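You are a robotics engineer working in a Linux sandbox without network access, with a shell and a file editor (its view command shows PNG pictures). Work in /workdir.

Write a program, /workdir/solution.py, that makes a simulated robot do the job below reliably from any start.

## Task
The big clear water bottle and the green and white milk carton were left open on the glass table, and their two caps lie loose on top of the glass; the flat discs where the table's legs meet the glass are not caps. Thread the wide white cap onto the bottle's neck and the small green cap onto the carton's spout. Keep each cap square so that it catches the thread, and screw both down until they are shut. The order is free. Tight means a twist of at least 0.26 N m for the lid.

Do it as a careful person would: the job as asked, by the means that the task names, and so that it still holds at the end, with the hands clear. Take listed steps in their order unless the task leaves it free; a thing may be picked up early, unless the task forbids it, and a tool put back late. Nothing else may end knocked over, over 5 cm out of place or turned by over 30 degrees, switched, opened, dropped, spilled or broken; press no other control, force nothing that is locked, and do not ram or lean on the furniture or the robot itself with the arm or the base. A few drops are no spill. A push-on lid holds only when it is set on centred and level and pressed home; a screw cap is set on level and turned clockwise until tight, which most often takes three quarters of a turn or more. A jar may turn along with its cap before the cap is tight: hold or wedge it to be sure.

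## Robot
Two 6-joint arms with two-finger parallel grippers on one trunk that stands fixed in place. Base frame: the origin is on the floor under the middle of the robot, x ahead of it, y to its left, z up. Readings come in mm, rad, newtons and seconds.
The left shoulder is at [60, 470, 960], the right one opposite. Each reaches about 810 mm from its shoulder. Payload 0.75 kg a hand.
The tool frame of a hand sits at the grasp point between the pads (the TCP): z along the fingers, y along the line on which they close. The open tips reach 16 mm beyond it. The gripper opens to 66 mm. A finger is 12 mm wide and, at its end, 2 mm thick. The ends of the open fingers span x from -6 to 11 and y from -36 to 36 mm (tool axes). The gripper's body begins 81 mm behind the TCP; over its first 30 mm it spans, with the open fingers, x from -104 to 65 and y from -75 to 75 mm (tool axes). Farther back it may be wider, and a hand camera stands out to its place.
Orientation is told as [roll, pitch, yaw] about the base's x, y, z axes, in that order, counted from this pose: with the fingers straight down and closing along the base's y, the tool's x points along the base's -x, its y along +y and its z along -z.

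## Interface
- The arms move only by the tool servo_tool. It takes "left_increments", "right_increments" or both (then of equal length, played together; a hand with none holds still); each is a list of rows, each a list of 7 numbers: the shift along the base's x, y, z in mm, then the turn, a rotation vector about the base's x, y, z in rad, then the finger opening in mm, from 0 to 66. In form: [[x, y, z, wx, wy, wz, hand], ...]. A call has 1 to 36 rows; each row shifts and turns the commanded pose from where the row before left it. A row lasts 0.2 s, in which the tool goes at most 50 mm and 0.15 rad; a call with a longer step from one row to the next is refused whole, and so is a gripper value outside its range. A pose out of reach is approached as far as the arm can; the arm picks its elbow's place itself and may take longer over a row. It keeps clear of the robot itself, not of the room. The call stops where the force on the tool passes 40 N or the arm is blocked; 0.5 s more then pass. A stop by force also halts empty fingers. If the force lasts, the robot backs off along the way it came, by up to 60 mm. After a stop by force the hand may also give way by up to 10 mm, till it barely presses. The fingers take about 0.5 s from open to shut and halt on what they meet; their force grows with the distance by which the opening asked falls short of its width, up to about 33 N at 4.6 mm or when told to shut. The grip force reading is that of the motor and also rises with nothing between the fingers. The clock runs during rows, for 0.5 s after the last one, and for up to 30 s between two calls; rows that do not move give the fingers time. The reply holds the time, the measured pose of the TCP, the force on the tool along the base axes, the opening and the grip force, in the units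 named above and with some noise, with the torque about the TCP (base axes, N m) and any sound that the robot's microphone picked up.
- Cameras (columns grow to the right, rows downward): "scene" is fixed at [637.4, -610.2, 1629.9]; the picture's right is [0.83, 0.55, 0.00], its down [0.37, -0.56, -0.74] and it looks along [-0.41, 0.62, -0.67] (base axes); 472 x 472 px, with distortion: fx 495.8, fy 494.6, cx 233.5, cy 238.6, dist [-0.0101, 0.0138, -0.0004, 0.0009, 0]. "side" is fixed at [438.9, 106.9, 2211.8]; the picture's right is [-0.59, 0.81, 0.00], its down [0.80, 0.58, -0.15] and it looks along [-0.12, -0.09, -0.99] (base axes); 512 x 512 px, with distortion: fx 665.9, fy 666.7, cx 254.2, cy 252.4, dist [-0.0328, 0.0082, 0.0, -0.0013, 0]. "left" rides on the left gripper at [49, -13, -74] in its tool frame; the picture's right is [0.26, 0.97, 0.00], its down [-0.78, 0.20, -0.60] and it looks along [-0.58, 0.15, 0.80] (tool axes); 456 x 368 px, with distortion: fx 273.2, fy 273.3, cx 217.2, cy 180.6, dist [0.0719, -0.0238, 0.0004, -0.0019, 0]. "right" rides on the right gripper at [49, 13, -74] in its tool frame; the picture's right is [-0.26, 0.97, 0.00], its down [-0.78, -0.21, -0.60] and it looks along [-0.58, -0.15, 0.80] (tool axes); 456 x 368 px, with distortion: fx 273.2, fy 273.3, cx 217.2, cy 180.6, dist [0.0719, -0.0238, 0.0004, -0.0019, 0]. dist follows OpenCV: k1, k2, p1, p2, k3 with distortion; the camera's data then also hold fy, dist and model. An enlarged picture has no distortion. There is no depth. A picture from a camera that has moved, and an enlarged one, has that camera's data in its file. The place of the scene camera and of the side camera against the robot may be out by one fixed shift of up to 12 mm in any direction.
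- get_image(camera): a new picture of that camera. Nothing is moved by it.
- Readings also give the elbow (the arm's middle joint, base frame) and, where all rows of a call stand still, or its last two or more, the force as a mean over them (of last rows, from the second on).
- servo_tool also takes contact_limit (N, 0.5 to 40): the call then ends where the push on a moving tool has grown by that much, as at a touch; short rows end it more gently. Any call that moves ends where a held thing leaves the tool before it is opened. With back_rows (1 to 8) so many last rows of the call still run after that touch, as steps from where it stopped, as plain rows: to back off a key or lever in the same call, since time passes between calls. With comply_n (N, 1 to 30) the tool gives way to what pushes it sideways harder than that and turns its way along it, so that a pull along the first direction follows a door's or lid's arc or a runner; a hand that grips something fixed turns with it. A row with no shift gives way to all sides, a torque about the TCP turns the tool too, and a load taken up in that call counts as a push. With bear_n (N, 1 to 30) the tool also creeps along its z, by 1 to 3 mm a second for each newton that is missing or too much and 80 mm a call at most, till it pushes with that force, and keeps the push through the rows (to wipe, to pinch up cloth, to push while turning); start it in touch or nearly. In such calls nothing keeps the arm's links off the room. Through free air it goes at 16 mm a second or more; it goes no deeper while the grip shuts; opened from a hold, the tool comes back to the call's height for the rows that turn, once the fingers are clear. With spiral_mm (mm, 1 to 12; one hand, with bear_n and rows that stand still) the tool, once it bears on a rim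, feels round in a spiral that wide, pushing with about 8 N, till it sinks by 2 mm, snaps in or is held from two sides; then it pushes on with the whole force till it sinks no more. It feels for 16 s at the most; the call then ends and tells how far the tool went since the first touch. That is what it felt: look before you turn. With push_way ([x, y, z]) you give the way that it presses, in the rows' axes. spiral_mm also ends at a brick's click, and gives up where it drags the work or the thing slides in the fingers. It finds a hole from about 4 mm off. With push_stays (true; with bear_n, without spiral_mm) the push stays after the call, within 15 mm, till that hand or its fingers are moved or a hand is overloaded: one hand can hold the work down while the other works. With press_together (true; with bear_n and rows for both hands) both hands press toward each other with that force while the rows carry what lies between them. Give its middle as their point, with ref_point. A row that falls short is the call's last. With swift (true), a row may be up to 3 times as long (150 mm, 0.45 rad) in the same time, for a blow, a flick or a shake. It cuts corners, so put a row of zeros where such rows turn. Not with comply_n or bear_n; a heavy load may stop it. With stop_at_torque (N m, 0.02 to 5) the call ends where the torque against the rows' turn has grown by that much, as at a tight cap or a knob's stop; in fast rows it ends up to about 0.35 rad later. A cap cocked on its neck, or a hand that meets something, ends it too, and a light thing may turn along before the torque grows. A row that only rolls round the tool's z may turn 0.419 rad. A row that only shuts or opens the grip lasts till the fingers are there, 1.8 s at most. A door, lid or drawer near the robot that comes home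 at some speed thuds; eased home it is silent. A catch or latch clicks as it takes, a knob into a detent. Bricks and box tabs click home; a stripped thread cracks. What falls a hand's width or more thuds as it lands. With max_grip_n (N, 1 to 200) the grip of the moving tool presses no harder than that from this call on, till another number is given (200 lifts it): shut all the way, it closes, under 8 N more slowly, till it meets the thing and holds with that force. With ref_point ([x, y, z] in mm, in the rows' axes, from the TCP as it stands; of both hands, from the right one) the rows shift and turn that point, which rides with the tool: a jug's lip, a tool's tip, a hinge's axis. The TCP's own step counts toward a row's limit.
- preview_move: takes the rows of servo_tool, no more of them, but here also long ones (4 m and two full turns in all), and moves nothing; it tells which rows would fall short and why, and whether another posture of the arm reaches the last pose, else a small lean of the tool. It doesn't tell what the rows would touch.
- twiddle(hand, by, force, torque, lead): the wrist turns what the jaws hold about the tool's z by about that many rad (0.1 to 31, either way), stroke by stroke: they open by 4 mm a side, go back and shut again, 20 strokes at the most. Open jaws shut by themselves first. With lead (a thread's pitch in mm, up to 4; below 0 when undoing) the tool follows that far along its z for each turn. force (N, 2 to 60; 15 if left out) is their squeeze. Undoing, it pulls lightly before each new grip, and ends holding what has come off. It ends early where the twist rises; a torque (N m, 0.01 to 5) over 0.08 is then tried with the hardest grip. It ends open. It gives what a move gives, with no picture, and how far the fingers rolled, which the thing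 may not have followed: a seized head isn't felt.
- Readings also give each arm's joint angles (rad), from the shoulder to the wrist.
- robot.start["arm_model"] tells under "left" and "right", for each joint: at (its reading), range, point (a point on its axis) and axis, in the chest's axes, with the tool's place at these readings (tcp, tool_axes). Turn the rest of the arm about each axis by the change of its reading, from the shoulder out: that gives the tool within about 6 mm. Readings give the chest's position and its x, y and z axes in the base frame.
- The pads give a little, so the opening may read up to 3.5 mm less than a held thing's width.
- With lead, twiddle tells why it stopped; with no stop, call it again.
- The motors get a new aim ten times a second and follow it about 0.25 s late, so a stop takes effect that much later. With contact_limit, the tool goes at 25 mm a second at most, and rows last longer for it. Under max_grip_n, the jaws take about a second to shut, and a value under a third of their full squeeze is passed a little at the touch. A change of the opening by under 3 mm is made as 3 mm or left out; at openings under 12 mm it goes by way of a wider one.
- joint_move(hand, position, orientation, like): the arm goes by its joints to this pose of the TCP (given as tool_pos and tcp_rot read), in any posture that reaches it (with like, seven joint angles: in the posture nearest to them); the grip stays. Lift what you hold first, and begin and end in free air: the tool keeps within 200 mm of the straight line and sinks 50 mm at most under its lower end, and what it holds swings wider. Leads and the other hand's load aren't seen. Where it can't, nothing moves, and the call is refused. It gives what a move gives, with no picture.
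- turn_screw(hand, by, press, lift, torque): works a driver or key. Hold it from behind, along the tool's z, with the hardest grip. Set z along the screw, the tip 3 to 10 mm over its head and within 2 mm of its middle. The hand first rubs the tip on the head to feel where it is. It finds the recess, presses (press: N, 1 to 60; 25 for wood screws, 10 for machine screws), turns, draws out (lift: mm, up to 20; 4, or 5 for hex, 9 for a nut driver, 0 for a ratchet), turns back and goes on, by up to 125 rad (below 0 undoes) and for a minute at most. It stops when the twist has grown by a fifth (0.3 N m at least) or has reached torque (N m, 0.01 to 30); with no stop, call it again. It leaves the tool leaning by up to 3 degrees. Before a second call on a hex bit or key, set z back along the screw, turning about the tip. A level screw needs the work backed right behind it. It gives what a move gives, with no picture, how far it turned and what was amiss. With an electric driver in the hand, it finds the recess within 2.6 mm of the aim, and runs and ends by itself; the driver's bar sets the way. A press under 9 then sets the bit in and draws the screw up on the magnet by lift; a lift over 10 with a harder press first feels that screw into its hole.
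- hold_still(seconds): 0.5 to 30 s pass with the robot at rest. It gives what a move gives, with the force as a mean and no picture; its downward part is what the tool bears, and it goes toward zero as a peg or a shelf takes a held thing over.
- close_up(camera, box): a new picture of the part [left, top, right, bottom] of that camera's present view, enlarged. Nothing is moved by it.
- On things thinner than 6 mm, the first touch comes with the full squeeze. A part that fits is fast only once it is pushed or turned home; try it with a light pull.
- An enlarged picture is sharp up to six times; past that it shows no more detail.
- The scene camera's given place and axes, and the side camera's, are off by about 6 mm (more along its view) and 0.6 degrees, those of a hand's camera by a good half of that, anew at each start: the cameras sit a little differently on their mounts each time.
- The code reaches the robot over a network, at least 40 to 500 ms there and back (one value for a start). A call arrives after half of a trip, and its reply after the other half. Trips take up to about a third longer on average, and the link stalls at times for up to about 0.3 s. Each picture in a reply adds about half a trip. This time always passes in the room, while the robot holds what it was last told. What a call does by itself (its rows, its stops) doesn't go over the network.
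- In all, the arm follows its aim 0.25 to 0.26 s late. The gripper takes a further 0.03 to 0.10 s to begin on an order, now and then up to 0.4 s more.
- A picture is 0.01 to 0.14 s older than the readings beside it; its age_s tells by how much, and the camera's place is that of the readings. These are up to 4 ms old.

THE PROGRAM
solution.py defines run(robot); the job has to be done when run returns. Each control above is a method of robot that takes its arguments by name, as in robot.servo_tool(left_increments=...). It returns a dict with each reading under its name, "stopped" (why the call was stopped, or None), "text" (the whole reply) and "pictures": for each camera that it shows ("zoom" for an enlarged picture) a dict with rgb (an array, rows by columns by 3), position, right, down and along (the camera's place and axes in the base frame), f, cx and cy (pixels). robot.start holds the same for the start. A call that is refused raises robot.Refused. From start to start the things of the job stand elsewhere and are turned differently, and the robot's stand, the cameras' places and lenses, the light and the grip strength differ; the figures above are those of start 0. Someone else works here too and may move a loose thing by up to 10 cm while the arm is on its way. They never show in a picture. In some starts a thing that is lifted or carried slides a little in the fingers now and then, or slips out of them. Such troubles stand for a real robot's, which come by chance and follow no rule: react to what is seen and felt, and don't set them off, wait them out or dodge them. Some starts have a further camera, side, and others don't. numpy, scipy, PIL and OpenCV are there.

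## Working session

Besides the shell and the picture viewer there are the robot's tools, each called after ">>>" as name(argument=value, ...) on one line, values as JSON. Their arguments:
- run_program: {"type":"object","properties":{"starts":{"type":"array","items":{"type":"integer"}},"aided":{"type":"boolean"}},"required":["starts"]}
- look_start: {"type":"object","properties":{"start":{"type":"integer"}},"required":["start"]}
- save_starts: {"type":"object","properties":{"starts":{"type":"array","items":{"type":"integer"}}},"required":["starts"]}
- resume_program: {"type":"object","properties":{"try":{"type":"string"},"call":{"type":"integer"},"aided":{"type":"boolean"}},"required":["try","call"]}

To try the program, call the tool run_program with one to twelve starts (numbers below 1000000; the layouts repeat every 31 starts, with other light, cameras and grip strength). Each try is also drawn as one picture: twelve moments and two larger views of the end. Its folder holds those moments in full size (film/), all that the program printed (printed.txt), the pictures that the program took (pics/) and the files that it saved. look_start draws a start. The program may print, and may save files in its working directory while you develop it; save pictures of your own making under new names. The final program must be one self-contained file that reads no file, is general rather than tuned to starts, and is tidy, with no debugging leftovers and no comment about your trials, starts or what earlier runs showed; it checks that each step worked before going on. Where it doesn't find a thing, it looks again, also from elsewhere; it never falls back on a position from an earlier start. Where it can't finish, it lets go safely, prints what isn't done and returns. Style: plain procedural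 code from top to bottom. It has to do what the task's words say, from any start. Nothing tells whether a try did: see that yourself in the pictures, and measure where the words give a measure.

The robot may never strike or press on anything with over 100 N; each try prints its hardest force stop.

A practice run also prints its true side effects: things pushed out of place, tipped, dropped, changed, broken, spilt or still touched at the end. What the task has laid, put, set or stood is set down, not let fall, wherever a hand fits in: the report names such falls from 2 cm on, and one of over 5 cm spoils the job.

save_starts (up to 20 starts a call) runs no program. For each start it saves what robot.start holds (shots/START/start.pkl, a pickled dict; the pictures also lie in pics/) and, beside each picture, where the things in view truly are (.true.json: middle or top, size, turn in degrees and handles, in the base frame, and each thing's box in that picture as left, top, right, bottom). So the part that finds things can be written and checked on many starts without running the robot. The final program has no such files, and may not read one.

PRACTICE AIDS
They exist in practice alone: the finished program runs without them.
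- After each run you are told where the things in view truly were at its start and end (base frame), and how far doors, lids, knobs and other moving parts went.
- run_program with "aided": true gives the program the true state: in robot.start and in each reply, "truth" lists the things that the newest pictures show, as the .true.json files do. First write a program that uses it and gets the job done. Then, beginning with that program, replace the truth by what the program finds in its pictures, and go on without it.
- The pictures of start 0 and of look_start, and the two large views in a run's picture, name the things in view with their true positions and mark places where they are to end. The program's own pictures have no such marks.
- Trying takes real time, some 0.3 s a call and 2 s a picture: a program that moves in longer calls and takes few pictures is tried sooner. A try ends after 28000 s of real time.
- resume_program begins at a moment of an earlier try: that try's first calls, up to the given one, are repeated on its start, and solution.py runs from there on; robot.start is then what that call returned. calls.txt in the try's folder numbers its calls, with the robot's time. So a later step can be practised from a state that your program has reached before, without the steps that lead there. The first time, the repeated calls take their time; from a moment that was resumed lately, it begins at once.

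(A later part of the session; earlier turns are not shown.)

```bash
cd /workdir; cat src/2_*.py src/3_*.py
```

```text
# ---------------------------------------------------------------- pictures

def project(view, points):
    """Pixels of points in the base frame; points behind the camera go far outside the picture."""
    local = (np.asarray(points, float) - view["pose"][:3, 3]) @ view["pose"][:3, :3]
    depth = np.maximum(local[..., 2], 1e-3)
    x, y = local[..., 0] / depth, local[..., 1] / depth
    k1, k2, p1, p2, _ = view["dist"]
    square = np.minimum(x * x + y * y, 1.5)
    radial = 1 + k1 * square + k2 * square ** 2
    x, y = x * (radial + 2 * p1 * y + 2 * p2 * x) + p2 * square, y * (radial + 2 * p2 * x + 2 * p1 * y) + p1 * square
    return np.clip(np.stack([view["cx"] + view["f"] * x, view["cy"] + view["fy"] * y], -1), -1e4, 1e4)


def rays(view, pixels):
    """Unit rays through pixels, in the camera's axes."""
    lens = np.array([[view["f"], 0, view["cx"]], [0, view["fy"], view["cy"]], [0, 0, 1]])
    flat = cv2.undistortPoints(np.asarray(pixels, float).reshape(-1, 1, 2), lens, view["dist"]).reshape(-1, 2)
    result = np.c_[flat, np.ones(len(flat))]
    return result / np.linalg.norm(result, axis=1)[:, None]


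def along_ray(view, point, height):
    """Where the ray from the camera through a point meets this height."""
    camera = view["pose"][:3, 3]
    return camera + (point - camera) * (height - camera[2]) / (point[2] - camera[2])


def sample(image, pixels, outside=np.nan):
    pixels = np.asarray(pixels, np.float32)
    return cv2.remap(image, pixels[..., 0], pixels[..., 1], cv2.INTER_LINEAR,
                     borderMode=cv2.BORDER_CONSTANT, borderValue=outside)


def make_view(picture, arm):
    """A hand camera's picture with its best known pose, its colour measures and the part that the fingers leave free."""
    view = {key: picture[key] for key in ("rgb", "f", "cx", "cy")}
    view["fy"] = picture.get("fy", picture["f"])
    view["dist"] = np.array(picture.get("dist", np.zeros(5)), float)
    view["angles"], view["pose"] = arm["angles"], true_camera(arm, arm["angles"])
    rgb = cv2.GaussianBlur(picture["rgb"].astype(np.float32), (0, 0), 0.7)
    view["white"] = np.log(rgb.min(2) + 12)
    view["green"] = np.log(rgb[..., 1] + 12) - np.log((rgb[..., 0] + rgb[..., 2]) / 2 + 12)
    view["free"] = np.ones(rgb.shape[:2], np.float32)
    for side in (1, -1):
        finger = (FINGER_CORNERS + [0, arm["width"] / 2, 0]) * [1, side, 1]
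        corners = project(view, carried(true_tool(arm), finger))
        cv2.fillConvexPoly(view["free"], cv2.convexHull(corners.astype(np.int32)), 0.0)
    return view


def straight_edges(view):
    """For each straight edge, the normal of the plane through it and the camera, and its length in pixels."""
    grey = np.log(view["rgb"].astype(np.float32).mean(2) + 8)
    grey = np.clip(128 + 250 * (grey - cv2.GaussianBlur(grey, (0, 0), 12)), 0, 255).astype(np.uint8)
    found = cv2.createLineSegmentDetector(cv2.LSD_REFINE_STD, 0.8, 0.6, 1.5).detect(grey)[0]
    if found is None:
        return np.zeros((0, 3)), np.zeros(0)
    ends = found.reshape(-1, 2, 2)
    length = np.linalg.norm(ends[:, 0] - ends[:, 1], axis=1)
    free = cv2.erode(view["free"], np.ones((25, 25)))
    normals = np.cross(rays(view, ends[:, 0]), rays(view, ends[:, 1]))
    keep = (length > 16) & (sample(free, ends.mean(1)[None], 0.0)[0] > 0.5)
    return normals[keep] / np.linalg.norm(normals[keep], axis=1)[:, None], length[keep]


def outline(view, centre, axis, circles, count=90):
    """Points along the outline of a stack of circles, and the outward directions there in the picture."""
    across = np.cross(axis, [0.0, 1.0, 0.0])
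    across /= np.linalg.norm(across)
    turn = np.linspace(0, 2 * np.pi, 120, endpoint=False)[:, None]
    ring = np.cos(turn) * across + np.sin(turn) * np.cross(axis, across)
    points = np.vstack([centre + radius * ring + height * axis for radius, height in circles])
    pixels = project(view, points)
    order = cv2.convexHull(pixels.astype(np.float32), returnPoints=False).ravel()
    order = np.r_[order, order[0]]
    steps = np.diff(pixels[order], axis=0)
    along = np.r_[0, np.cumsum(np.linalg.norm(steps, axis=1))]
    places = (np.arange(count) + 0.5) / count * along[-1]
    spots = np.stack([np.interp(places, along, points[order, k]) for k in range(3)], 1)
    tangent = steps[np.clip(np.searchsorted(along, places) - 1, 0, len(steps) - 1)]
    return spots, tangent[:, ::-1] * [1, -1] / (np.linalg.norm(tangent, axis=1)[:, None] + 1e-9)


def radius_of(shape):
    return max(radius for circles, _, _ in shape["outlines"] for radius, _ in circles)


def pixel_scale(view, point):
    """Pixels for each mm at this point."""
    return view["f"] / max((point - view["pose"][:3, 3]) @ view["pose"][:3, 2], 20.0)


def edge_directions(view, measure, blur, clear_step):
    """The picture of the ways in which a colour measure falls off, of length near one where it does so by a clear step."""
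    image = cv2.GaussianBlur(view[measure], (0, 0), blur)
    fall = -np.dstack([cv2.Sobel(image, cv2.CV_32F, *way) for way in ((1, 0), (0, 1))]) * np.float32(blur / 3)
    return fall / np.sqrt((fall ** 2).sum(2) + clear_step ** 2)[..., None] * view["free"][..., None]


def outline_scores(view, shape, middle, offsets, axis, directions):
    """How well the picture's edges follow the shape's outlines at each of these small offsets from the middle."""
    shifts = project(view, middle + offsets) - project(view, middle)
    total = 0.0
    for circles, measure, sign in shape["outlines"]:
        points, normals = outline(view, middle, axis, circles, 36)
        fall = sample(directions[measure], project(view, points) + shifts[:, None], 0.0)
        agreement = sign * (fall[..., 0] * normals[:, 0] + fall[..., 1] * normals[:, 1])
        total = total + (agreement ** 2 * np.maximum(agreement, -shape.get("reversed", -0.3) * agreement)).mean(1)
    return total / len(shape["outlines"])


def square_grid(steps, first, second):
    return (steps[:, None, None] * first + steps[None, :, None] * second).reshape(-1, 3)


def search_near(view, shape, guess, span, rise, axis=UP, normal=UP):
    """Where the shape best matches the picture, within `span` mm of the guess and `rise` mm of it along the normal."""
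    blur = max(0.6 * pixel_scale(view, guess), 0.8)
    directions = {measure: edge_directions(view, measure, blur, NEAR_EDGE) for _, measure, _ in shape["outlines"]}
    ray = (guess - view["pose"][:3, 3]) / np.linalg.norm(guess - view["pose"][:3, 3])
    offsets = square_grid(np.arange(-span, span + 0.1, 0.7), *view["pose"][:3, :2].T)
    middles = guess + np.linspace(-span, span, 11)[:, None] * ray
    scores = np.array([outline_scores(view, shape, middle, offsets, axis, directions) for middle in middles])
    shifts = middles[:, None] + offsets - guess
    scores *= 1 - 0.06 * (shifts ** 2).sum(2) / span ** 2
    scores[np.abs(shifts @ normal) > rise] = -np.inf
    return guess + shifts[np.unravel_index(scores.argmax(), scores.shape)]


def table_scores(view, shape, height):
    """How well the shape matches the picture at this height over each cell of the table."""
    directions = {measure: edge_directions(view, measure, 0.8, FAR_EDGE) for _, measure, _ in shape["outlines"]}
    offsets = square_grid(CELL * np.arange(-10, 11), *np.eye(3)[:2])
    scores = np.zeros(CELLS, np.float32)
    for row in range(10, CELLS[0], 21):
        for column in range(10, CELLS[1], 21):
            middle = np.r_[TABLE_CORNER + CELL * np.array([row, column]), height]
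            if np.all(np.abs(project(view, middle) - [view["cx"], view["cy"]]) < 1.15 * np.array([view["cx"], view["cy"]])):
                block = outline_scores(view, shape, middle, offsets, UP, directions)
                scores[row - 10:row + 11, column - 10:column + 11] = block.reshape(21, 21)
    return scores


def search_table(views, shape, height):
    """The likeliest places of the shape at this height, the best first."""
    near = cv2.getStructuringElement(cv2.MORPH_ELLIPSE, (9, 9))
    total = sum(cv2.GaussianBlur(cv2.dilate(np.maximum(table_scores(view, shape, height), 0) ** 2, near), (0, 0), 1.5) for view in views)
    found = []
    for _ in range(3):
        cell = np.unravel_index(total.argmax(), total.shape)
        found.append(np.r_[TABLE_CORNER + CELL * np.array(cell), height])
        cv2.circle(total, (int(cell[1]), int(cell[0])), 15, 0.0, -1)
    return found


def edge_profiles(view, shape, centre, axis, steps, blur):
    """The shape's outline points, and how steeply its colour measure falls off at steps (mm) across each."""
    scale = pixel_scale(view, centre)
    gap = max(blur * scale, 0.7)
    all_points, all_normals, falls = [], [], []
    for circles, measure, sign in shape["outlines"]:
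        points, normals = outline(view, centre, axis, circles)
        image = cv2.GaussianBlur(view[measure], (0, 0), 0.6 * gap)
        image[view["free"] < 0.5] = np.nan
        pixels = project(view, points)[:, None] + (steps * scale)[None, :, None] * normals[:, None]
        fall = sign * (sample(image, pixels - gap * normals[:, None]) - sample(image, pixels + gap * normals[:, None]))
        falls.append(np.maximum(fall, -shape.get("reversed", 0.0) * fall))
        all_points.append(points)
        all_normals.append(normals)
    return np.vstack(all_points), np.vstack(all_normals), np.vstack(falls), scale


def fit_shape(view, shape, centre, axis=UP, lean_spread=1e-5, height_spread=10.0):
    """Fit a round thing's outlines to the picture's edges, from a guess that is good to a few mm.

    Gives its centre, the centre's covariance, its axis, and which share of its outline matched.
    """
    guess, lean, first_axis = np.array(centre, float), np.zeros(3), axis
    centre = guess.copy()
    prior = np.diag(np.array([10.0, 10.0, height_spread] + [lean_spread] * 3) ** -2)
    for width in (2.0, 1.4, 1.0, 0.7, 0.7):
        steps = np.linspace(-1.5 * width, 1.5 * width, 61)
        points, normals, falls, scale = edge_profiles(view, shape, centre, axis, steps, max(0.12 * width, 0.2))
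        seen = ~np.isnan(falls[:, 30])
        falls = np.nan_to_num(falls)
        peaks = np.zeros_like(falls)
        peaks[:, 1:-1] = (falls[:, 1:-1] > falls[:, :-2]) & (falls[:, 1:-1] >= falls[:, 2:])
        peaks *= np.tanh(np.maximum(falls - 0.02, 0) / 0.15) * falls / (falls.max(1, keepdims=True) + 1e-6)
        moves = [np.broadcast_to(way, points.shape) for way in np.eye(3)] + [np.cross(way, points - centre) for way in np.eye(3)]
        slope = np.stack([((project(view, points + 0.01 * move) - project(view, points)) * normals).sum(1) for move in moves], 1)
        slope /= 0.01 * scale
        change, noise = np.zeros(6), max(0.25 * width, 0.7 / scale)
        for spread in noise * np.array([3, 2, 1.5, 1, 1, 1]):
            weight = peaks * np.exp(-0.5 * ((steps - (slope @ change)[:, None]) / spread) ** 2)
            best = weight.argmax(1)
            weight = weight.max(1)
            information = slope.T @ (slope * weight[:, None]) / (3 * noise) ** 2 + prior
            change = np.linalg.solve(information, slope.T @ (weight * steps[best]) / (3 * noise) ** 2 - prior @ np.r_[centre - guess, lean])
        centre, lean = centre + change[:3], lean + change[3:]
        axis = rotation(lean) @ first_axis
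    return {"centre": centre, "axis": axis, "spread": np.linalg.inv(information)[:3, :3],
            "match": (weight > 0.2).sum() / max(seen.sum(), 1) / shape.get("visible", 1.0), "seen": seen.mean()}


# ---------------------------------------------------------------- calibration of arm and hand camera

def error_effects(arm, angles):
    """For each of the arm's errors, the turn that it gives the camera and the shift that it gives at the base's origin."""
    tool, axes, places = forward(arm, angles + arm["error"][:6])
    turns = np.vstack([axes, tool[:3, :3].T, np.zeros((3, 3))])
    shifts = np.vstack([np.cross(places, axes), np.cross(tool[:3, 3], tool[:3, :3].T), tool[:3, :3].T])
    return turns, shifts


def edge_terms(arm, view, tolerance):
    """For each edge and each axis of the room that it may run along: its miss, the miss's slope by turns, its weight."""
    normals, lengths = view["edges"]
    normals = normals @ true_camera(arm, view["angles"])[:3, :3].T
    edge, way = np.nonzero(np.abs(normals) < tolerance)
    return normals[edge, way], np.cross(normals[edge], np.eye(3)[way]), lengths[edge] / 100


def level_arm(arm):
    """Find the joints' offsets roughly, from the room's straight edges being level or plumb."""
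    arm["error"][:] = 0
    terms = [edge_terms(arm, view, 10 * DEG) for view in arm["views"]]
    miss, length = (np.concatenate([term[k] for term in terms]) for k in (0, 2))
    slope = np.vstack([term[1] @ forward(arm, view["angles"])[1].T for term, view in zip(terms, arm["views"])])
    squares = (slope[:, :, None] * slope[:, None, :]).reshape(-1, 36)
    spread = ERROR_SPREAD[:6]
    offsets = np.random.default_rng(0).normal(size=(300, 6)) * spread
    for noise in np.repeat([1.5, 1.0, 0.7, 0.5, 0.35], 5) * DEG:
        weight = length * np.exp(-0.5 * ((miss + offsets @ slope.T) / noise) ** 2)
        information = (weight @ squares).reshape(-1, 6, 6) + np.diag((noise / spread) ** 2)
        offsets = np.linalg.solve(information, -((weight * miss) @ slope)[..., None])[..., 0]
    arm["error"][:6] = offsets[np.argmax(weight.sum(1) - 0.1 * ((offsets / spread) ** 2).sum(1))]


def calibrate(arm):
    """Fit the joints' offsets, the camera's seat and the places of the marks to all that this hand's camera has seen."""
    count, marks = len(ERROR_SPREAD), arm["marks"]
    for noise in np.array([0.6, 0.45, 0.35, 0.3, 0.3, 0.3]) * DEG:
        information = np.zeros((count + 3 * len(marks),) * 2)
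        pull = np.zeros(len(information))
        information[:count, :count] = np.diag(ERROR_SPREAD ** -2)
        pull[:count] = -arm["error"] / ERROR_SPREAD ** 2
        for view in arm["views"]:
            miss, slope, length = edge_terms(arm, view, 4 * noise)
            weighted = slope.T * length * np.exp(-0.5 * (miss / noise) ** 2) / (0.3 * DEG) ** 2
            turns = error_effects(arm, view["angles"])[0]
            share = turns @ np.linalg.inv(np.eye(3) + weighted @ slope * (0.2 * DEG) ** 2)
            information[:count, :count] += share @ weighted @ slope @ turns.T
            pull[:count] -= share @ weighted @ miss
        for number, mark in enumerate(marks):
            first = count + 3 * number
            information[first:first + 3, first:first + 3] += np.diag([1e-6, 1e-6, 1 / HEIGHT_SPREAD ** 2])
            pull[first + 2] += (mark["shape"]["height"] - mark["place"][2]) / HEIGHT_SPREAD ** 2
            for angles, local, spread in mark["sightings"]:
                camera = true_camera(arm, angles)
                seen = carried(camera, local)
                turns, shifts = error_effects(arm, angles)
                slope = np.zeros((3, len(pull)))
                slope[:, :count], slope[:, first:first + 3] = (np.cross(turns, seen) + shifts).T, -np.eye(3)
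                wobble = 0.3 ** 2 + (0.003 * np.linalg.norm(local)) ** 2
                weight = np.linalg.inv(camera[:3, :3] @ spread @ camera[:3, :3].T + wobble * np.eye(3))
                miss = seen - mark["place"]
                weight = weight / (1 + miss @ weight @ miss / 8)
                information += slope.T @ weight @ slope
                pull -= slope.T @ weight @ miss
        step = np.linalg.solve(information, pull)
        arm["error"] += step[:count]
        for mark, shift in zip(marks, step[count:].reshape(-1, 3)):
            mark["place"] = mark["place"] + shift


def add_sighting(mark, view, fit):
    turn = view["pose"][:3, :3]
    mark["sightings"].append((view["angles"], (fit["centre"] - view["pose"][:3, 3]) @ turn, turn.T @ fit["spread"] @ turn))
```

```bash
cd /workdir; cat src/4_*.py src/5_*.py src/6_*.py
```

```text
# ---------------------------------------------------------------- motion

def clearance(arm, angles, obstacles, opening):
    """The least gap between the arm and the table, the robot's deck and upright cylinders (x, y, radius, top)."""
    tool, _, places = forward(arm, angles + arm["error"][:6])
    fingers = [(FINGER_BALLS + [0, opening / 2, 0, 0]) * [1, side, 1, 1] for side in (1, -1)]
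    balls = np.vstack(fingers + [HAND_BALLS])
    points = np.vstack([carried(tool, balls[:, :3]), np.linspace(places[4], places[2], 8)])
    radii = np.r_[balls[:, 3], [34] * 8]
    gaps = [np.hypot(np.maximum(points[:, 0] - DECK_FRONT, 0), np.maximum(points[:, 2] - DECK_TOP, 0)) - radii,
            (points[:, 2] - TABLE - radii)[2 * len(FINGER_BALLS):]]
    for x, y, radius, top in obstacles:
        aside = np.hypot(points[:, 0] - x, points[:, 1] - y) - radius
        gaps.append(np.hypot(np.maximum(aside, 0), np.maximum(points[:, 2] - top, 0)) - radii)
    return np.concatenate(gaps).min()


def room_at(arm, tool, obstacles, opening=WIDE_OPEN):
    """The arm's clearance with the tool at this pose, or minus infinity where it does not reach it."""
    angles = readings_at(arm, tool)
    if np.any(angles < LOWEST) or np.any(angles > HIGHEST):
        return -np.inf
    return clearance(arm, angles, obstacles, opening)


def send(robot, arm, rows, press=0.0, **options):
    """Play rows of six steps with the arm's present opening, in as many calls as they take; tell why they stopped."""
    rows = [[*map(float, row), float(arm["opening"])] for row in rows]
    for first in range(0, len(rows), 36):
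        reply = robot.servo_tool(**{arm["name"] + "_increments": rows[first:first + 36]}, **options)
        arm["press"] = 0.0 if reply["stopped"] else press
        take_readings(arm, reply)
        if reply["stopped"]:
            return reply["stopped"]
    return None


def rows_through(arm, path, press=0.0, rest=2):
    """Rows that take the joints through these readings, with the play taken up wherever a joint turns back."""
    aim, command, rows = arm["angles"], arm["angles"] + arm["lag"] - SAG, []
    way = PRESSING_WAY if press else np.clip(arm["lag"] / PLAY, -1, 1)
    for angles in path:
        moves = np.abs(angles - aim) > (FINEST_PRESSING if press else FINEST)
        way, aim = np.where(moves, 0.9 * np.sign(angles - aim), way), np.where(moves, angles, aim)
        before, command = forward(arm, command)[0], aim + PLAY * way + pressing_lag(arm, aim, press - arm["load"]) - SAG
        after = forward(arm, command)[0]
        shift, turn = after[:3, 3] - before[:3, 3], turn_between(before, after)
        parts = int(max(np.linalg.norm(shift) / (15 if press or arm["load"] else 49), np.linalg.norm(turn) / 0.147)) + 1
        rows += [np.r_[shift, turn] / parts] * parts
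    return rows + [np.zeros(6)] * rest


def follow(robot, arm, path, press=0.0, rest=2):
    """Take the joints through these readings. Their friction alone can trip the force stop, so it may do so twice."""
    for _ in range(3):
        stopped = send(robot, arm, rows_through(arm, path, press, rest), press)
        if not stopped:
            return
        if arm["held"] and arm["width"] < arm["held"]["width"] - 5:
            raise Trouble("the cap slipped out of the fingers")
        path = path[np.argmin(np.linalg.norm(np.array(path) - arm["angles"], axis=1)):]
    raise Trouble(f"the {arm['name']} arm was stopped: {stopped}")


def joint_line(arm, start, end):
    """Readings from the start to the end in even steps that fit in a row."""
    tools = [forward(arm, angles)[0] for angles in np.linspace(start, end, 7)]
    rows = max(max(np.linalg.norm(b[:3, 3] - a[:3, 3]) / 40, np.linalg.norm(turn_between(a, b)) / 0.135) for a, b in zip(tools, tools[1:]))
    return list(np.linspace(start, end, int(6 * rows) + 2)[1:])


def straight_line(arm, start, end, step):
    """Readings that take the tool straight from one true pose to another."""
    shift, turn = end[:3, 3] - start[:3, 3], turn_between(start, end)
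    count = int(max(np.linalg.norm(shift) / step, np.linalg.norm(turn) / 0.1)) + 1
    return [readings_at(arm, pose(start[:3, 3] + part * shift, rotation(part * turn) @ start[:3, :3]))
            for part in np.linspace(0, 1, count + 1)[1:]]


def move(robot, arm, goal, step=25):
    follow(robot, arm, straight_line(arm, true_tool(arm), goal, step))


def at_height(tool, height):
    """The pose raised to this height, if it is lower."""
    return shifted(tool, UP * max(height - tool[2, 3], 0))


def travel(robot, arm, goal, obstacles):
    """Go up from the table, over the things with the shoulder lifted as far as they ask, and down to the goal."""
    here = true_tool(arm)
    way_out = straight_line(arm, here, at_height(here, ABOVE_CAPS), 25) if here[2, 3] < ABOVE_CAPS else [arm["angles"]]
    entry = at_height(goal, ABOVE_CAPS)
    start, end = way_out[-1], readings_at(arm, entry)
    margin = min(35, clearance(arm, start, obstacles, arm["opening"]), clearance(arm, end, obstacles, arm["opening"])) - 3
    for lift in np.arange(0, 0.7, 0.1):
        raised = np.array([0, -lift, 0, 0, 0, 0])
        across = joint_line(arm, start + raised, end + raised)
        if min(clearance(arm, angles, obstacles, arm["opening"]) for angles in across) > margin:
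            break
    path = way_out + joint_line(arm, start, start + raised) + across + joint_line(arm, end + raised, end)
    follow(robot, arm, path)
    if goal[2, 3] < ABOVE_CAPS:
        settle(robot, arm, entry, 2.0, 15.0)
        move(robot, arm, goal)


def settle(robot, arm, goal, aside=0.5, upright=1.5):
    """Nudge the tool till it is within these distances of the goal, by the joints with the least play that can do it."""
    tolerance = np.array([aside, aside, upright, DEG, DEG, 2 * DEG])
    for _ in range(10):
        tool, axes, places = forward(arm, arm["angles"] + arm["error"][:6])
        miss = np.r_[goal[:3, 3] - tool[:3, 3], turn_between(tool, goal)] / tolerance
        if max(np.hypot(*miss[:2]), abs(miss[2]), np.hypot(*miss[3:5]), abs(miss[5])) < 1:
            return True
        effects = np.c_[np.cross(axes, tool[:3, 3] - places), axes].T / tolerance[:, None]
        for joints in ([0, 3, 4, 5], [0, 2, 3, 4, 5], [0, 1, 2, 3, 4, 5]):
            step = np.zeros(6)
            step[joints] = np.linalg.lstsq(effects[:, joints], miss, rcond=None)[0]
            if np.abs(effects @ step - miss).max() < 0.7:
                break
        follow(robot, arm, [arm["angles"] + 0.85 * step], rest=1)
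    return False


def set_opening(robot, arm, opening):
    arm["opening"] = opening
    send(robot, arm, [np.zeros(6)] * 3)


# ---------------------------------------------------------------- looking

def look(robot, arm):
    """A new picture of the hand's camera, whose straight edges are kept for the calibration."""
    view = make_view(robot.get_image(camera=arm["name"])["pictures"][arm["name"]], arm)
    arm["views"].append({"angles": view["angles"], "edges": straight_edges(view)})
    return view


def look_closely(robot, arm, place, radius):
    """An enlarged picture of what lies within the radius of a place, or None where that is out of view."""
    whole = dict(arm["lens"], pose=true_camera(arm, arm["angles"]))
    size = np.array(whole["rgb"].shape[1::-1], float)
    middle = project(whole, place)
    if np.any(middle < 0) or np.any(middle > size):
        return None
    half = size / 2 * np.clip(radius * pixel_scale(whole, place) / (size[1] / 2), 1 / 6, 0.95)
    middle = np.clip(middle, half, size - half)
    reply = robot.close_up(camera=arm["name"], box=[int(edge) for edge in np.r_[middle - half, middle + half]])
    return make_view(reply["pictures"]["zoom"], arm)


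def lookout(arm, number):
    x, y, z, lean, roll = LOOKOUTS[number]
    place = (x, y * arm["side"], z)
    return tool_pose(place, bearing(arm, place), lean * DEG, roll * DEG * arm["side"])


def park(robot, arm, obstacles):
    goal = tool_pose(arm["shoulder"] + PARKED, 0, 0)
    if np.linalg.norm(goal[:3, 3] - true_tool(arm)[:3, 3]) > 40:
        travel(robot, arm, goal, obstacles)


def survey(robot, arm, obstacles, count):
    """Pictures of the table from above, with the arm levelled by them."""
    views = []
    for number in range(count):
        travel(robot, arm, lookout(arm, number), obstacles)
        views.append(look(robot, arm))
    if not arm["marks"]:
        level_arm(arm)
    calibrate(arm)
    for view in views:
        view["pose"] = true_camera(arm, view["angles"])
    return views


def measure(robot, arm, shape, guess, span, known_height=False):
    """Fit the shape in an enlarged picture, within `span` mm of the guess; None where it is not there."""
    view = look_closely(robot, arm, guess - 5 * UP, 1.25 * radius_of(shape) + span + 5)
    if view is None:
        return None
    if arm["held"]:
        circles = [(radius + 2, height) for radius, height in arm["held"]["shape"]["outlines"][0][0]]
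        tool = true_tool(arm)
        points = outline(view, carried(tool, arm["held"]["centre"]), tool[:3, :3] @ arm["held"]["axis"], circles)[0]
        cv2.fillConvexPoly(view["free"], project(view, points).astype(np.int32), 0.0)
    rise = 3.0 if known_height else span / 2 + 2
    fit = fit_shape(view, shape, search_near(view, shape, guess, span, rise), height_spread=1.5 if known_height else 10.0)
    fit["view"] = view
    return fit if fit["match"] > 0.4 and fit["seen"] > 0.3 and abs(fit["centre"][2] - guess[2]) < rise + 2 else None


def sight(robot, arm, mark, span):
    """Measure a mark once more and improve the calibration by it; gives the fit, or None where it is not there."""
    fit = measure(robot, arm, mark["shape"], mark["place"], span)
    if fit is None:
        return None
    add_sighting(mark, fit["view"], fit)
    if not any(mark is known for known in arm["marks"]):
        arm["marks"].append(mark)
    calibrate(arm)
    fit["centre"] = carried(true_camera(arm, fit["view"]["angles"]), mark["sightings"][-1][1])
    fit["view"]["pose"] = true_camera(arm, fit["view"]["angles"])
    return fit


def new_mark(shape, place):
    return {"shape": shape, "place": np.array(place, float), "sightings": []}


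def sighting_pose(place, azimuth, lean, roll=0.0):
    """The tool's pose that has this place well in the camera's view, clear of the fingers and of a held cap."""
    tool = tool_pose(place, azimuth, lean, roll)
    return shifted(tool, -tool[:3, :3] @ IN_SIGHT)


def study_neck(robot, arm, shape, guess, obstacles):
    """Look at a neck from several sides, which also shows how the camera sits on the hand."""
    mark = new_mark(shape, guess)
    for least_lean, swing, roll in STUDIES:
        azimuth = bearing(arm, mark["place"]) + swing * DEG
        poses = [sighting_pose(mark["place"], azimuth, lean * DEG, roll * DEG * arm["side"]) for lean in range(least_lean, 70, 5)]
        poses = [tool for tool in poses if room_at(arm, tool, obstacles) > 25]
        if poses:
            travel(robot, arm, poses[0], obstacles)
            look(robot, arm)
            sight(robot, arm, mark, 25 if not mark["sightings"] else 12)
    if len(mark["sightings"]) < 3:
        raise Trouble("the neck was not seen well enough")
    return mark


# ---------------------------------------------------------------- planning

def bodies(*jobs):
    """Upright cylinders (x, y, radius, top) that cover the vessels of these jobs."""
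    return [(*job["place"][:2], radius, top) for job in jobs for radius, top in job["body"]]


def seated_top(job, neck):
    """Where the cap's top is when the cap has dropped over this neck."""
    return neck + UP * (job["rim"] - job["sink"] + job["cap_height"])


def grip_pose(job, top, azimuth, lean):
    """The tool's pose that pinches a level cap with its top here, as low as the fingertips may go."""
    hang = (FINGERTIPS - job["pinch"]) * np.cos(lean) + 6 * abs(np.sin(lean))
    tool = tool_pose(top - UP * (job["cap_height"] - job["tip_gap"] - hang), azimuth, lean)
    return shifted(tool, -job["pinch"] * tool[:3, 2])


def backed_off(tool, distance=BACK_OFF):
    return shifted(tool, -distance * tool[:3, 2])


def pick_room(arm, job, top, azimuth, lean, obstacles):
    """The least clearance on the way down to a cap on the table."""
    grip = grip_pose(job, top, azimuth, lean)
    hover = backed_off(grip)
    way = [grip] + [at_height(hover, height) for height in np.linspace(hover[2, 3], ABOVE_CAPS, 6)]
    return min(room_at(arm, tool, obstacles, job["opening"]) for tool in way)


def stroke_range(arm, job, tops, lean, obstacles):
    """The widest range of azimuths, first and last, through which the hand can turn a cap at these places clockwise."""
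    azimuths = bearing(arm, tops[0]) + np.arange(180, -181, -5) * DEG
    free = [all(room_at(arm, grip_pose(job, top, azimuth, lean), obstacles, job["opening"]) > 8 for top in tops) for azimuth in azimuths]
    changes = np.flatnonzero(np.diff(np.r_[0, free, 0])).reshape(-1, 2)
    if not len(changes):
        return 0.0, 0.0
    first, last = changes[np.argmax(changes[:, 1] - changes[:, 0])]
    return azimuths[first], azimuths[last - 1]


def seating_range(arm, job, lean, obstacles):
    """The stroke range for a cap that comes from above the mouth down onto the neck."""
    top = seated_top(job, job["place"])
    return stroke_range(arm, job, [top, top + UP * (job["sink"] + 12)], lean, obstacles)


def plan_pick(arm, job, top, other):
    """The best way to take the cap so that it can be set on the neck: its merit, azimuth and lean."""
    best = (-np.inf, 0.0, 0.0)
    for lean in np.array([0, -10, 15, -20, 20, 25, 30, 35, 40, 45, 50]) * DEG:
        first, last = seating_range(arm, job, lean, bodies(other))
        if first - last < 55 * DEG:
            continue
        azimuths = np.arange(0, 360, 10) * DEG
        rooms = np.array([pick_room(arm, job, top, azimuth, lean, bodies(job, other)) for azimuth in azimuths])
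        rooms = np.where(np.isfinite(np.roll(rooms, 1) + np.roll(rooms, -1)), rooms, rooms - 10)
        merit = min(rooms.max(), 18) - abs(lean) / DEG / 5 - 5 * (lean != 0) - 8 * (first - last < CAUGHT)
        best = max(best, (merit, azimuths[rooms.argmax()], lean))
    return best


def plan_carry(arm, job, start, end, other):
    """The range of azimuths and the lean with which the hand best carries the vessel by its cap between two places."""
    tops = [top + height * UP for top in (start, (start + end) / 2, end) for height in (0, CARRY_LIFT + 10)]
    choices = []
    for lean in np.arange(0, 55, 5) * DEG:
        first, last = stroke_range(arm, job, tops, lean, bodies(other))
        if first - last >= 40 * DEG:
            elbow = min(readings_at(arm, grip_pose(job, top, (first + last) / 2, lean))[2] for top in tops)
            choices.append((min(elbow, job["carry_elbow"]) - lean / 5, first, last, lean))
    if not choices:
        raise Trouble("there is no way to carry the vessel")
    return max(choices)[1:]


def plan_spot(arm, job, top, other):
    """The shortest clear shift of the vessel after which the upright hand reaches its cap with a well bent elbow."""
    radius = job["body"][0][0]
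    things = [(other["place"], other["body"][0][0])] + [(cap, other["cap_width"] / 2) for cap in other["cap_places"][:not other["seated"]]]
    best = (-np.inf, np.zeros(3))
    for distance in range(0, 170, 5):
        for way in np.arange(0, 360, 10) * DEG:
            shift = distance * np.array([np.cos(way), np.sin(way), 0.0])
            elbow = readings_at(arm, grip_pose(job, top + shift, 0.0, 0.0))[2]
            gaps = [np.linalg.norm((np.linspace(top, top + shift, 6) - place)[:, :2], axis=1) - radius - size for place, size in things]
            if all(gap.min() >= min(gap[0] - 1, 20) for gap in gaps) and top[0] + shift[0] - radius >= min(TABLE_FRONT, top[0] - radius):
                best = max(best, (min(elbow, EASY_ELBOW) - distance / 2000 - 0.12 * (distance > 0), shift), key=lambda choice: choice[0])
    return best[1]
```

```bash
cd /workdir; cat src/7_*.py src/8_*.py src/9_*.py
```

```text
# ---------------------------------------------------------------- taking a cap and setting it on

def held_top(arm):
    return carried(true_tool(arm), arm["held"]["centre"])


def cap_pose(arm, top, azimuth, lean):
    """The tool's pose that holds the cap level with its top here."""
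    turn = tool_pose(top, azimuth, lean)[:3, :3]
    turn = rotation(np.cross(turn @ arm["held"]["axis"], UP)) @ turn
    return pose(top - turn @ arm["held"]["centre"], turn)


def see_held(robot, arm):
    """Check the held cap in a picture, and note where it lies in the fingers.

    The first picture is taken while the cap still stands at its known height, which gives the scale for the later ones.
    """
    held = arm["held"]
    view = look_closely(robot, arm, held_top(arm) - 5 * UP, 1.25 * radius_of(held["shape"]) + 12)
    tool = true_tool(arm)
    top, axis = carried(tool, held["centre"]), tool[:3, :3] @ held["axis"]
    view["free"][:] = 1
    found = search_near(view, dict(held["shape"], reversed=0.6), top, 7, 2, axis, tool[:3, 1])
    fit = fit_shape(view, held["shape"], found, axis, 0.04)
    if fit["match"] < 0.4 or abs(arm["width"] - held["width"]) > 4:
        raise Trouble("the cap is not in the fingers")
    camera = view["pose"][:3, 3]
    ray, first = fit["centre"] - camera, "scale" not in held
    if first:
        held["scale"] = 1 + np.clip((top[2] - fit["centre"][2]) * ray[2] / (ray[2] ** 2 + 70 ** 2), -0.02, 0.02)
    turned = not first and np.linalg.norm(np.cross(fit["axis"], axis)) > 3 * DEG
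    if first or turned or np.linalg.norm(np.cross(top - camera, ray)) > 0.6 * np.linalg.norm(ray):
        held["centre"] = carried(np.linalg.inv(tool), camera + held["scale"] * ray)
    if turned:
        held["axis"] = fit["axis"] @ tool[:3, :3]


def close_in(robot, arm, job, top, grip):
    """Come down the last stretch to the grip's pose, and shut the fingers on the level cap whose top is here."""
    move(robot, arm, backed_off(grip, 14), 8)
    settle(robot, arm, backed_off(grip, 10), 1.5, 3.0)
    move(robot, arm, shifted(grip, 2 * UP), 4)
    settle(robot, arm, grip, 0.7, 0.9)
    set_opening(robot, arm, 0.0)
    if abs(arm["width"] - job["cap_width"]) > 4:
        raise Trouble("the fingers did not shut on the cap")
    tool = np.linalg.inv(true_tool(arm))
    arm["held"] = {"shape": job["cap"], "width": job["cap_width"], "centre": carried(tool, top) * [1, 0, 1], "axis": tool[:3, :3] @ UP}


def let_go(robot, arm, job):
    """Ease off, open the fingers and draw them back till they are clear of the cap."""
    if arm["press"] > 1:
        follow(robot, arm, [arm["angles"]], 1.0, 1)
    arm["held"], arm["load"] = None, 0.0
    set_opening(robot, arm, job["opening"])
    move(robot, arm, backed_off(true_tool(arm), job["cap_height"] + 12), 10)


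def hover_over_cap(robot, arm, job, other, guess):
    """Come down before a loose cap, measuring it on the way; gives its top, azimuth and lean, or None where it is no cap."""
    cap, arm["opening"] = new_mark(job["cap"], guess), job["opening"]
    merit, azimuth, lean = plan_pick(arm, job, guess, other)
    if not np.isfinite(merit):
        return None
    travel(robot, arm, at_height(backed_off(grip_pose(job, guess, azimuth, lean)), ABOVE_CAPS), bodies(job, other))
    look(robot, arm)
    sight(robot, arm, cap, 25)
    for _ in range(3):
        expected = cap["place"]
        move(robot, arm, backed_off(grip_pose(job, expected, azimuth, lean)))
        look(robot, arm)
        fit = sight(robot, arm, cap, 10 if cap["sightings"] else 25)
        if fit is None:
            return None
        if np.linalg.norm(cap["place"] - expected) < 5:
            break
    return along_ray(fit["view"], fit["centre"], cap["place"][2]), azimuth, lean


def fetch_cap(robot, arm, job, other):
    """Take the cap from the table and lift it."""
    found = next(filter(None, (hover_over_cap(robot, arm, job, other, guess) for guess in job["cap_places"])), None)
    if found is None:
        raise Trouble("the cap was not found")
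    top, azimuth, job["lean"] = found
    job["pick"] = grip_pose(job, top, azimuth, job["lean"])
    close_in(robot, arm, job, top, job["pick"])
    see_held(robot, arm)
    move(robot, arm, shifted(true_tool(arm), 15 * UP), 8)
    see_held(robot, arm)


def put_back(robot, arm, job, other):
    """Set the held cap down where it was taken from."""
    travel(robot, arm, backed_off(job["pick"]), bodies(job, other))
    move(robot, arm, shifted(job["pick"], 2 * UP), 5)
    let_go(robot, arm, job)


def find_neck(robot, arm, job, other, first, last):
    """Bring the held cap above the neck, at the first of these azimuths if there is room, and measure both anew."""
    views = [sighting_pose(job["place"] + job["rim"] / 3 * UP, azimuth, job["lean"]) for azimuth in (first, (first + last) / 2)]
    travel(robot, arm, views[bool(room_at(arm, views[0], bodies(job, other), arm["width"]) < 8)], bodies(job, other))
    see_held(robot, arm)
    fit = measure(robot, arm, job["neck"], job["place"], 10)
    if fit is None:
        raise Trouble("the neck is not where it was")
    job["place"] = along_ray(fit["view"], fit["centre"], job["place"][2])


def seat_cap(robot, arm, job, azimuth, slack):
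    """Feel over the mouth with the level cap; tells whether it has dropped on, to within the slack of its full depth."""
    lean, on_rim = job["lean"], seated_top(job, job["place"]) + job["sink"] * UP
    move(robot, arm, cap_pose(arm, on_rim + 9 * UP, azimuth, lean), 10)
    for offset in FEELERS:
        aim = on_rim + np.r_[offset, 0.0]
        settle(robot, arm, cap_pose(arm, aim + slack * UP, azimuth, lean), 0.6, 1.2)
        move(robot, arm, cap_pose(arm, aim - 6 * UP, azimuth, lean), 3)
        for _ in range(3):
            if 3 < on_rim[2] - held_top(arm)[2] < job["sink"] - slack:
                start, goal = true_tool(arm), cap_pose(arm, aim - job["sink"] * UP, azimuth, lean)
                follow(robot, arm, straight_line(arm, start, goal, 5), LIGHT_PRESS)
        if on_rim[2] - held_top(arm)[2] > job["sink"] - slack:
            return True
        move(robot, arm, cap_pose(arm, aim + (slack + 0.5) * UP, azimuth, lean), 3)
    move(robot, arm, cap_pose(arm, on_rim + 12 * UP, azimuth, lean), 5)
    return False


# ---------------------------------------------------------------- screwing

def azimuth_of(arm, near):
    """The azimuth of the hand, by the line on which its fingers close, within half a turn of `near`."""
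    closing = true_tool(arm)[:3, 1]
    return near + (np.arctan2(-closing[0], closing[1]) - near + np.pi) % (2 * np.pi) - np.pi


def twist_of(arm):
    """The least clockwise twist that the upright hand gives: its roll motor's torque less that joint's friction."""
    return -arm["moment"] @ true_tool(arm)[:3, 2] - FRICTION[5]


def find_seated_cap(robot, arm, job):
    """Measure the cap on the neck from the open hand, if need be from farther back, and note its place."""
    for span in (15, 30):
        fit = measure(robot, arm, job["capped"], job["place"], span, known_height=True)
        if fit is not None:
            job["place"] = fit["centre"]
            return
        move(robot, arm, backed_off(true_tool(arm), 20))
    job["lost"] = True
    raise Trouble("the cap is not seen on the neck")


def regrip(robot, arm, job, other, azimuth, lean):
    """Take the cap on the neck anew, well centred, with the hand at this azimuth and lean."""
    if arm["held"]:
        let_go(robot, arm, job)
    for _ in range(3):
        expected = job["place"]
        hover = backed_off(grip_pose(job, expected + job["rise"] * UP, azimuth, lean), job["cap_height"] + 12)
        travel(robot, arm, hover, bodies(job, other))
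        find_seated_cap(robot, arm, job)
        if np.linalg.norm(job["place"] - expected) < 7:
            break
    close_in(robot, arm, job, job["place"], grip_pose(job, job["place"] + job["rise"] * UP, azimuth, lean))


def roll_wrist(robot, arm, job, anchor, roll, press):
    """Roll the upright hand clockwise by its last joint alone, with the waist and the forearm kept at the anchor."""
    angles, before = np.where([1, 0, 0, 1, 0, 0], anchor, arm["angles"]), arm["angles"][5]
    path = [angles + np.eye(6)[5] * part for part in np.linspace(0, roll, int(roll / (8 * DEG)) + 3)[1:]]
    send(robot, arm, rows_through(arm, path, press, 1), press)
    job["turned"] += arm["angles"][5] - before
    if arm["width"] < job["cap_width"] - 5:
        raise Trouble("the fingers slipped off the cap")


def turn_cap(robot, arm, job, start, end, lean):
    """Turn the held cap about its own axis from one azimuth to the other, pressing lightly."""
    steps, anchor = int(abs(end - start) / (45 * DEG if lean == 0 else 20 * DEG)) + 1, arm["angles"]
    for goal in np.linspace(start, end, steps + 1)[1:]:
        before, here = azimuth_of(arm, goal), np.r_[job["place"][:2], held_top(arm)[2]]
        if lean == 0:
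            roll_wrist(robot, arm, job, anchor, max(before - goal, 0), LIGHT_PRESS)
        else:
            azimuths = np.linspace(before, goal, int(abs(goal - before) / (4 * DEG)) + 2)[1:]
            follow(robot, arm, [readings_at(arm, cap_pose(arm, here, azimuth, lean)) for azimuth in azimuths], LIGHT_PRESS, 1)
            job["turned"] += before - azimuth_of(arm, goal)
    job["place"] = held_top(arm)


def hangs_on(robot, arm, job):
    """Whether the neck's white ring has come up with the lifted cap."""
    top, (radius, depth) = held_top(arm), job["capped"]["outlines"][-1][0][0]
    view = look_closely(robot, arm, top + (depth - CARRY_LIFT / 2) * UP, 2 * radius + CARRY_LIFT)
    directions = {"white": edge_directions(view, "white", max(0.4 * pixel_scale(view, top), 0.8), NEAR_EDGE)}
    drops = np.arange(-2, top[2] - job["place"][2] + 3, 0.5)
    ring = {"outlines": [([(radius, depth)], "white", 1)]}
    scores = [outline_scores(view, ring, top - drop * UP, square_grid(np.arange(-3, 3.1, 0.5), *np.eye(3)[:2]), UP, directions).max()
              for drop in drops]
    return drops[np.argmax(scores)] < drops[-1] / 2


def lift_vessel(robot, arm, job, height):
    """Raise the held cap by about this much, bearing more weight as long as the arm falls short."""
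    goal = shifted(true_tool(arm), height * UP)
    for more in (0, 1, 2, 4, 6):
        arm["load"] = job["weight"] + more
        move(robot, arm, goal, 5)
        if true_tool(arm)[2, 3] > goal[2, 3] - 4:
            return
    raise Trouble("the vessel does not come up")


def set_down(robot, arm, job):
    """Lower the vessel that hangs on the held cap straight down onto the glass."""
    drop = held_top(arm)[2] - job["place"][2]
    if drop > 6:
        move(robot, arm, shifted(true_tool(arm), (4 - drop) * UP), 4)
    arm["load"], drop = 0.0, max(held_top(arm)[2] - job["place"][2], 0)
    follow(robot, arm, straight_line(arm, true_tool(arm), shifted(true_tool(arm), -drop * UP), 2), 2.0)
    job["place"] = held_top(arm)


def start_thread(robot, arm, job, other):
    """Set the held cap on the neck and give it its first turn. From then on the job's place is the cap's top.

    A light vessel is lifted by the cap before the fingers open, to prove that the thread has caught.
    """
    first, last = job["stroke"] = seating_range(arm, job, job["lean"], bodies(other))
    if first == last:
        put_back(robot, arm, job, other)
        raise Trouble("the neck cannot be reached with this grip")
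    for slack in (2.5, 3.5, 5.0):
        find_neck(robot, arm, job, other, first, last)
        neck, middle = job["place"], max(last, first - CAUGHT)
        if not seat_cap(robot, arm, job, first, slack):
            continue
        job.update(seated=True, place=held_top(arm), home=held_top(arm), turned=0.0)
        turn_cap(robot, arm, job, first, middle, job["lean"])
        if job["weight"] < HEAVY:
            lift_vessel(robot, arm, job, CARRY_LIFT)
            if not hangs_on(robot, arm, job):
                job.update(seated=False, place=neck)
                continue
            set_down(robot, arm, job)
        if middle > last:
            turn_cap(robot, arm, job, middle, max(last, first - FREE_RUN), job["lean"])
        return
    raise Trouble("the cap does not go onto the neck")


def carry_vessel(robot, arm, job, other, goal):
    """Lift the vessel by its cap just off the glass and set it down at the goal, turned back as it stood.

    Gives False where the cap came up alone.
    """
    first, last, lean = plan_carry(arm, job, job["place"], np.r_[goal[:2], job["place"][2]], other)
    middle, turn = (first + last) / 2, min(job["along"], first - last - 15 * DEG)
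    regrip(robot, arm, job, other, middle - turn / 2, lean)
    lift_vessel(robot, arm, job, CARRY_LIFT)
    caught = hangs_on(robot, arm, job)
    if caught:
        move(robot, arm, cap_pose(arm, np.r_[goal[:2], job["place"][2] + CARRY_LIFT], middle + turn / 2, lean), 6)
        job["along"] -= turn
    set_down(robot, arm, job)
    return caught


def wring(robot, arm, job):
    """Press the vessel hard onto the glass and roll the upright hand till the cap is shut or the vessel has turned far along."""
    anchor = arm["angles"]
    for _ in range(30):
        if held_top(arm)[2] > job["place"][2] + 3:
            move(robot, arm, shifted(true_tool(arm), (job["place"][2] - held_top(arm)[2]) * UP), 3)
        press = np.interp(job["turned"] - THREAD, [15 * DEG, 55 * DEG], [HARD_PRESS, HARDEST_PRESS])
        roll = np.clip(THREAD - job["turned"], 7 * DEG, 20 * DEG) if arm["press"] >= HARD_PRESS else 0.0
        roll_wrist(robot, arm, job, anchor, roll, min(arm["press"] + HARD_PRESS / 2, press))
        job["twist"] = max(job["twist"], twist_of(arm) if roll else 0.0)
        along = max(job["turned"] - THREAD, 0)
        if job["twist"] >= job["shut_twist"] + 0.1 * (along < 10 * DEG) or along > 85 * DEG:
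            break
    job["turned"] -= along
    job["along"] += along * (job["twist"] > job["shut_twist"] / 2)
    job["place"] = np.r_[held_top(arm)[:2], min(held_top(arm)[2] + 0.5, job["place"][2])]


def bring_within_reach(robot, arm, job, other):
    """Where the upright hand does not reach the cap well, carry the vessel nearer as soon as its thread has caught."""
    first, last = job["stroke"]
    for least in (CAUGHT - 10 * DEG, 2 * CAUGHT, FREE_RUN - 10 * DEG):
        shift = plan_spot(arm, job, job["place"], other)
        if not shift.any():
            return
        for _ in range(3):
            if job["turned"] < least:
                regrip(robot, arm, job, other, first, job["lean"])
                turn_cap(robot, arm, job, first, max(last, first - FREE_RUN + job["turned"]), job["lean"])
        if carry_vessel(robot, arm, job, other, job["place"] + shift):
            return
    raise Trouble("the cap does not catch the thread")


def tighten(robot, arm, job, other):
    """Run the cap down with the upright hand and wring it shut."""
    if job["turned"] < FREE_RUN - 15 * DEG:
        first = stroke_range(arm, job, [job["place"]], 0.0, bodies(other))[0]
        regrip(robot, arm, job, other, first, 0.0)
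        turn_cap(robot, arm, job, first, first - FREE_RUN + job["turned"], 0.0)
    for _ in range(3):
        regrip(robot, arm, job, other, bearing(arm, job["place"]) + 40 * DEG, 0.0)
        wring(robot, arm, job)
        if job["twist"] >= job["shut_twist"]:
            return


def leave_at_home(robot, arm, job, other):
    """Let go of the shut vessel, and see to it that it stands where and as it stood."""
    for _ in range(5):
        if arm["held"]:
            let_go(robot, arm, job)
            find_seated_cap(robot, arm, job)
        if np.linalg.norm((job["place"] - job["home"])[:2]) < 25 and job["along"] < 18 * DEG:
            return
        carry_vessel(robot, arm, job, other, job["home"])
    raise Trouble("the vessel is not back in its place")


# ---------------------------------------------------------------- the job

def find_things(robot, arms, jobs, lookouts):
    """Overlook the table with the left hand, and note where the vessels stand and where the loose caps may lie."""
    known = bodies(*[job for job in jobs if job["place"] is not None])
    park(robot, arms[1], known)
    views = survey(robot, arms[0], known, lookouts)
    for job in jobs:
        if not job["seated"]:
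            job["place"] = search_table(views, job["neck"], job["neck"]["height"])[0]
            job["cap_places"] = search_table(views, job["cap"], job["cap"]["height"])
        elif job.pop("lost", False):
            places = search_table(views, job["capped"], job["place"][2])
            job["place"] = next((place for place in places if np.linalg.norm(place - job["place"]) < 150), job["place"])


def close_vessel(robot, arms, job, other):
    """Do what is still to be done to shut this vessel."""
    if not job["seated"] and not any(arm["held"] for arm in arms):
        job["arm"] = max(arms, key=lambda arm: plan_pick(arm, job, job["cap_places"][0], other)[0])
    arm = job["arm"]
    park(robot, arms[arm is arms[0]], bodies(job, other))
    if len(arm["views"]) < 3:
        survey(robot, arm, bodies(job, other), 3)
    if not job["seated"]:
        job["place"] = study_neck(robot, arm, job["neck"], job["place"], bodies(job, other))["place"]
        if not arm["held"]:
            fetch_cap(robot, arm, job, other)
        start_thread(robot, arm, job, other)
    if job["twist"] < job["shut_twist"]:
        bring_within_reach(robot, arm, job, other)
        tighten(robot, arm, job, other)
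    leave_at_home(robot, arm, job, other)


def free_hand(robot, job, other, keep_cap):
    """After a failed step: set down what the hand has lifted, let go and draw back; it may keep a loose cap."""
    arm = job["arm"]
    holds = arm["held"] and abs(arm["width"] - job["cap_width"]) < 4
    if holds and not job["seated"]:
        move(robot, arm, shifted(true_tool(arm), (job["sink"] + 12) * UP), 5)
        if not keep_cap:
            put_back(robot, arm, job, other)
        return
    if holds:
        set_down(robot, arm, job)
    let_go(robot, arm, job)


def run(robot):
    arms = [make_arm(robot.start, name) for name in ("left", "right")]
    for arm in arms:
        arm["views"].append({"angles": arm["lens"]["angles"], "edges": straight_edges(arm["lens"])})
    jobs = [dict(job, place=None, arm=arms[0], seated=False, turned=0.0, along=0.0, twist=0.0, done=False) for job in (CARTON, BOTTLE)]
    lookouts = 3
    for job, other in (jobs, jobs[::-1]):
        for attempt in range(1, ATTEMPTS + 1):
            try:
                if lookouts:
                    find_things(robot, arms, jobs, lookouts)
                lookouts = 0
                close_vessel(robot, arms, job, other)
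                job["done"] = True
                break
            except (Trouble, robot.Refused) as trouble:
                print(f"Attempt {attempt} at {job['name']} failed: {trouble}")
                lookouts = len(LOOKOUTS)
                with suppress(Trouble, robot.Refused):
                    free_hand(robot, job, other, keep_cap=attempt < ATTEMPTS)
    for arm in arms:
        with suppress(Trouble, robot.Refused):
            park(robot, arm, bodies(*[job for job in jobs if job["place"] is not None]))
    for job in jobs:
        if job["done"] and job["twist"] >= TIGHT:
            print(f"Done: {job['name']} is shut, with a twist of {job['twist']:.2f} N m.")
        elif job["twist"] >= TIGHT:
            print(f"Not done: {job['name']} is tight, but the vessel may be out of place.")
        else:
            print(f"Not done: {job['name']} is {'not tight' if job['seated'] else 'not set on'}.")
```

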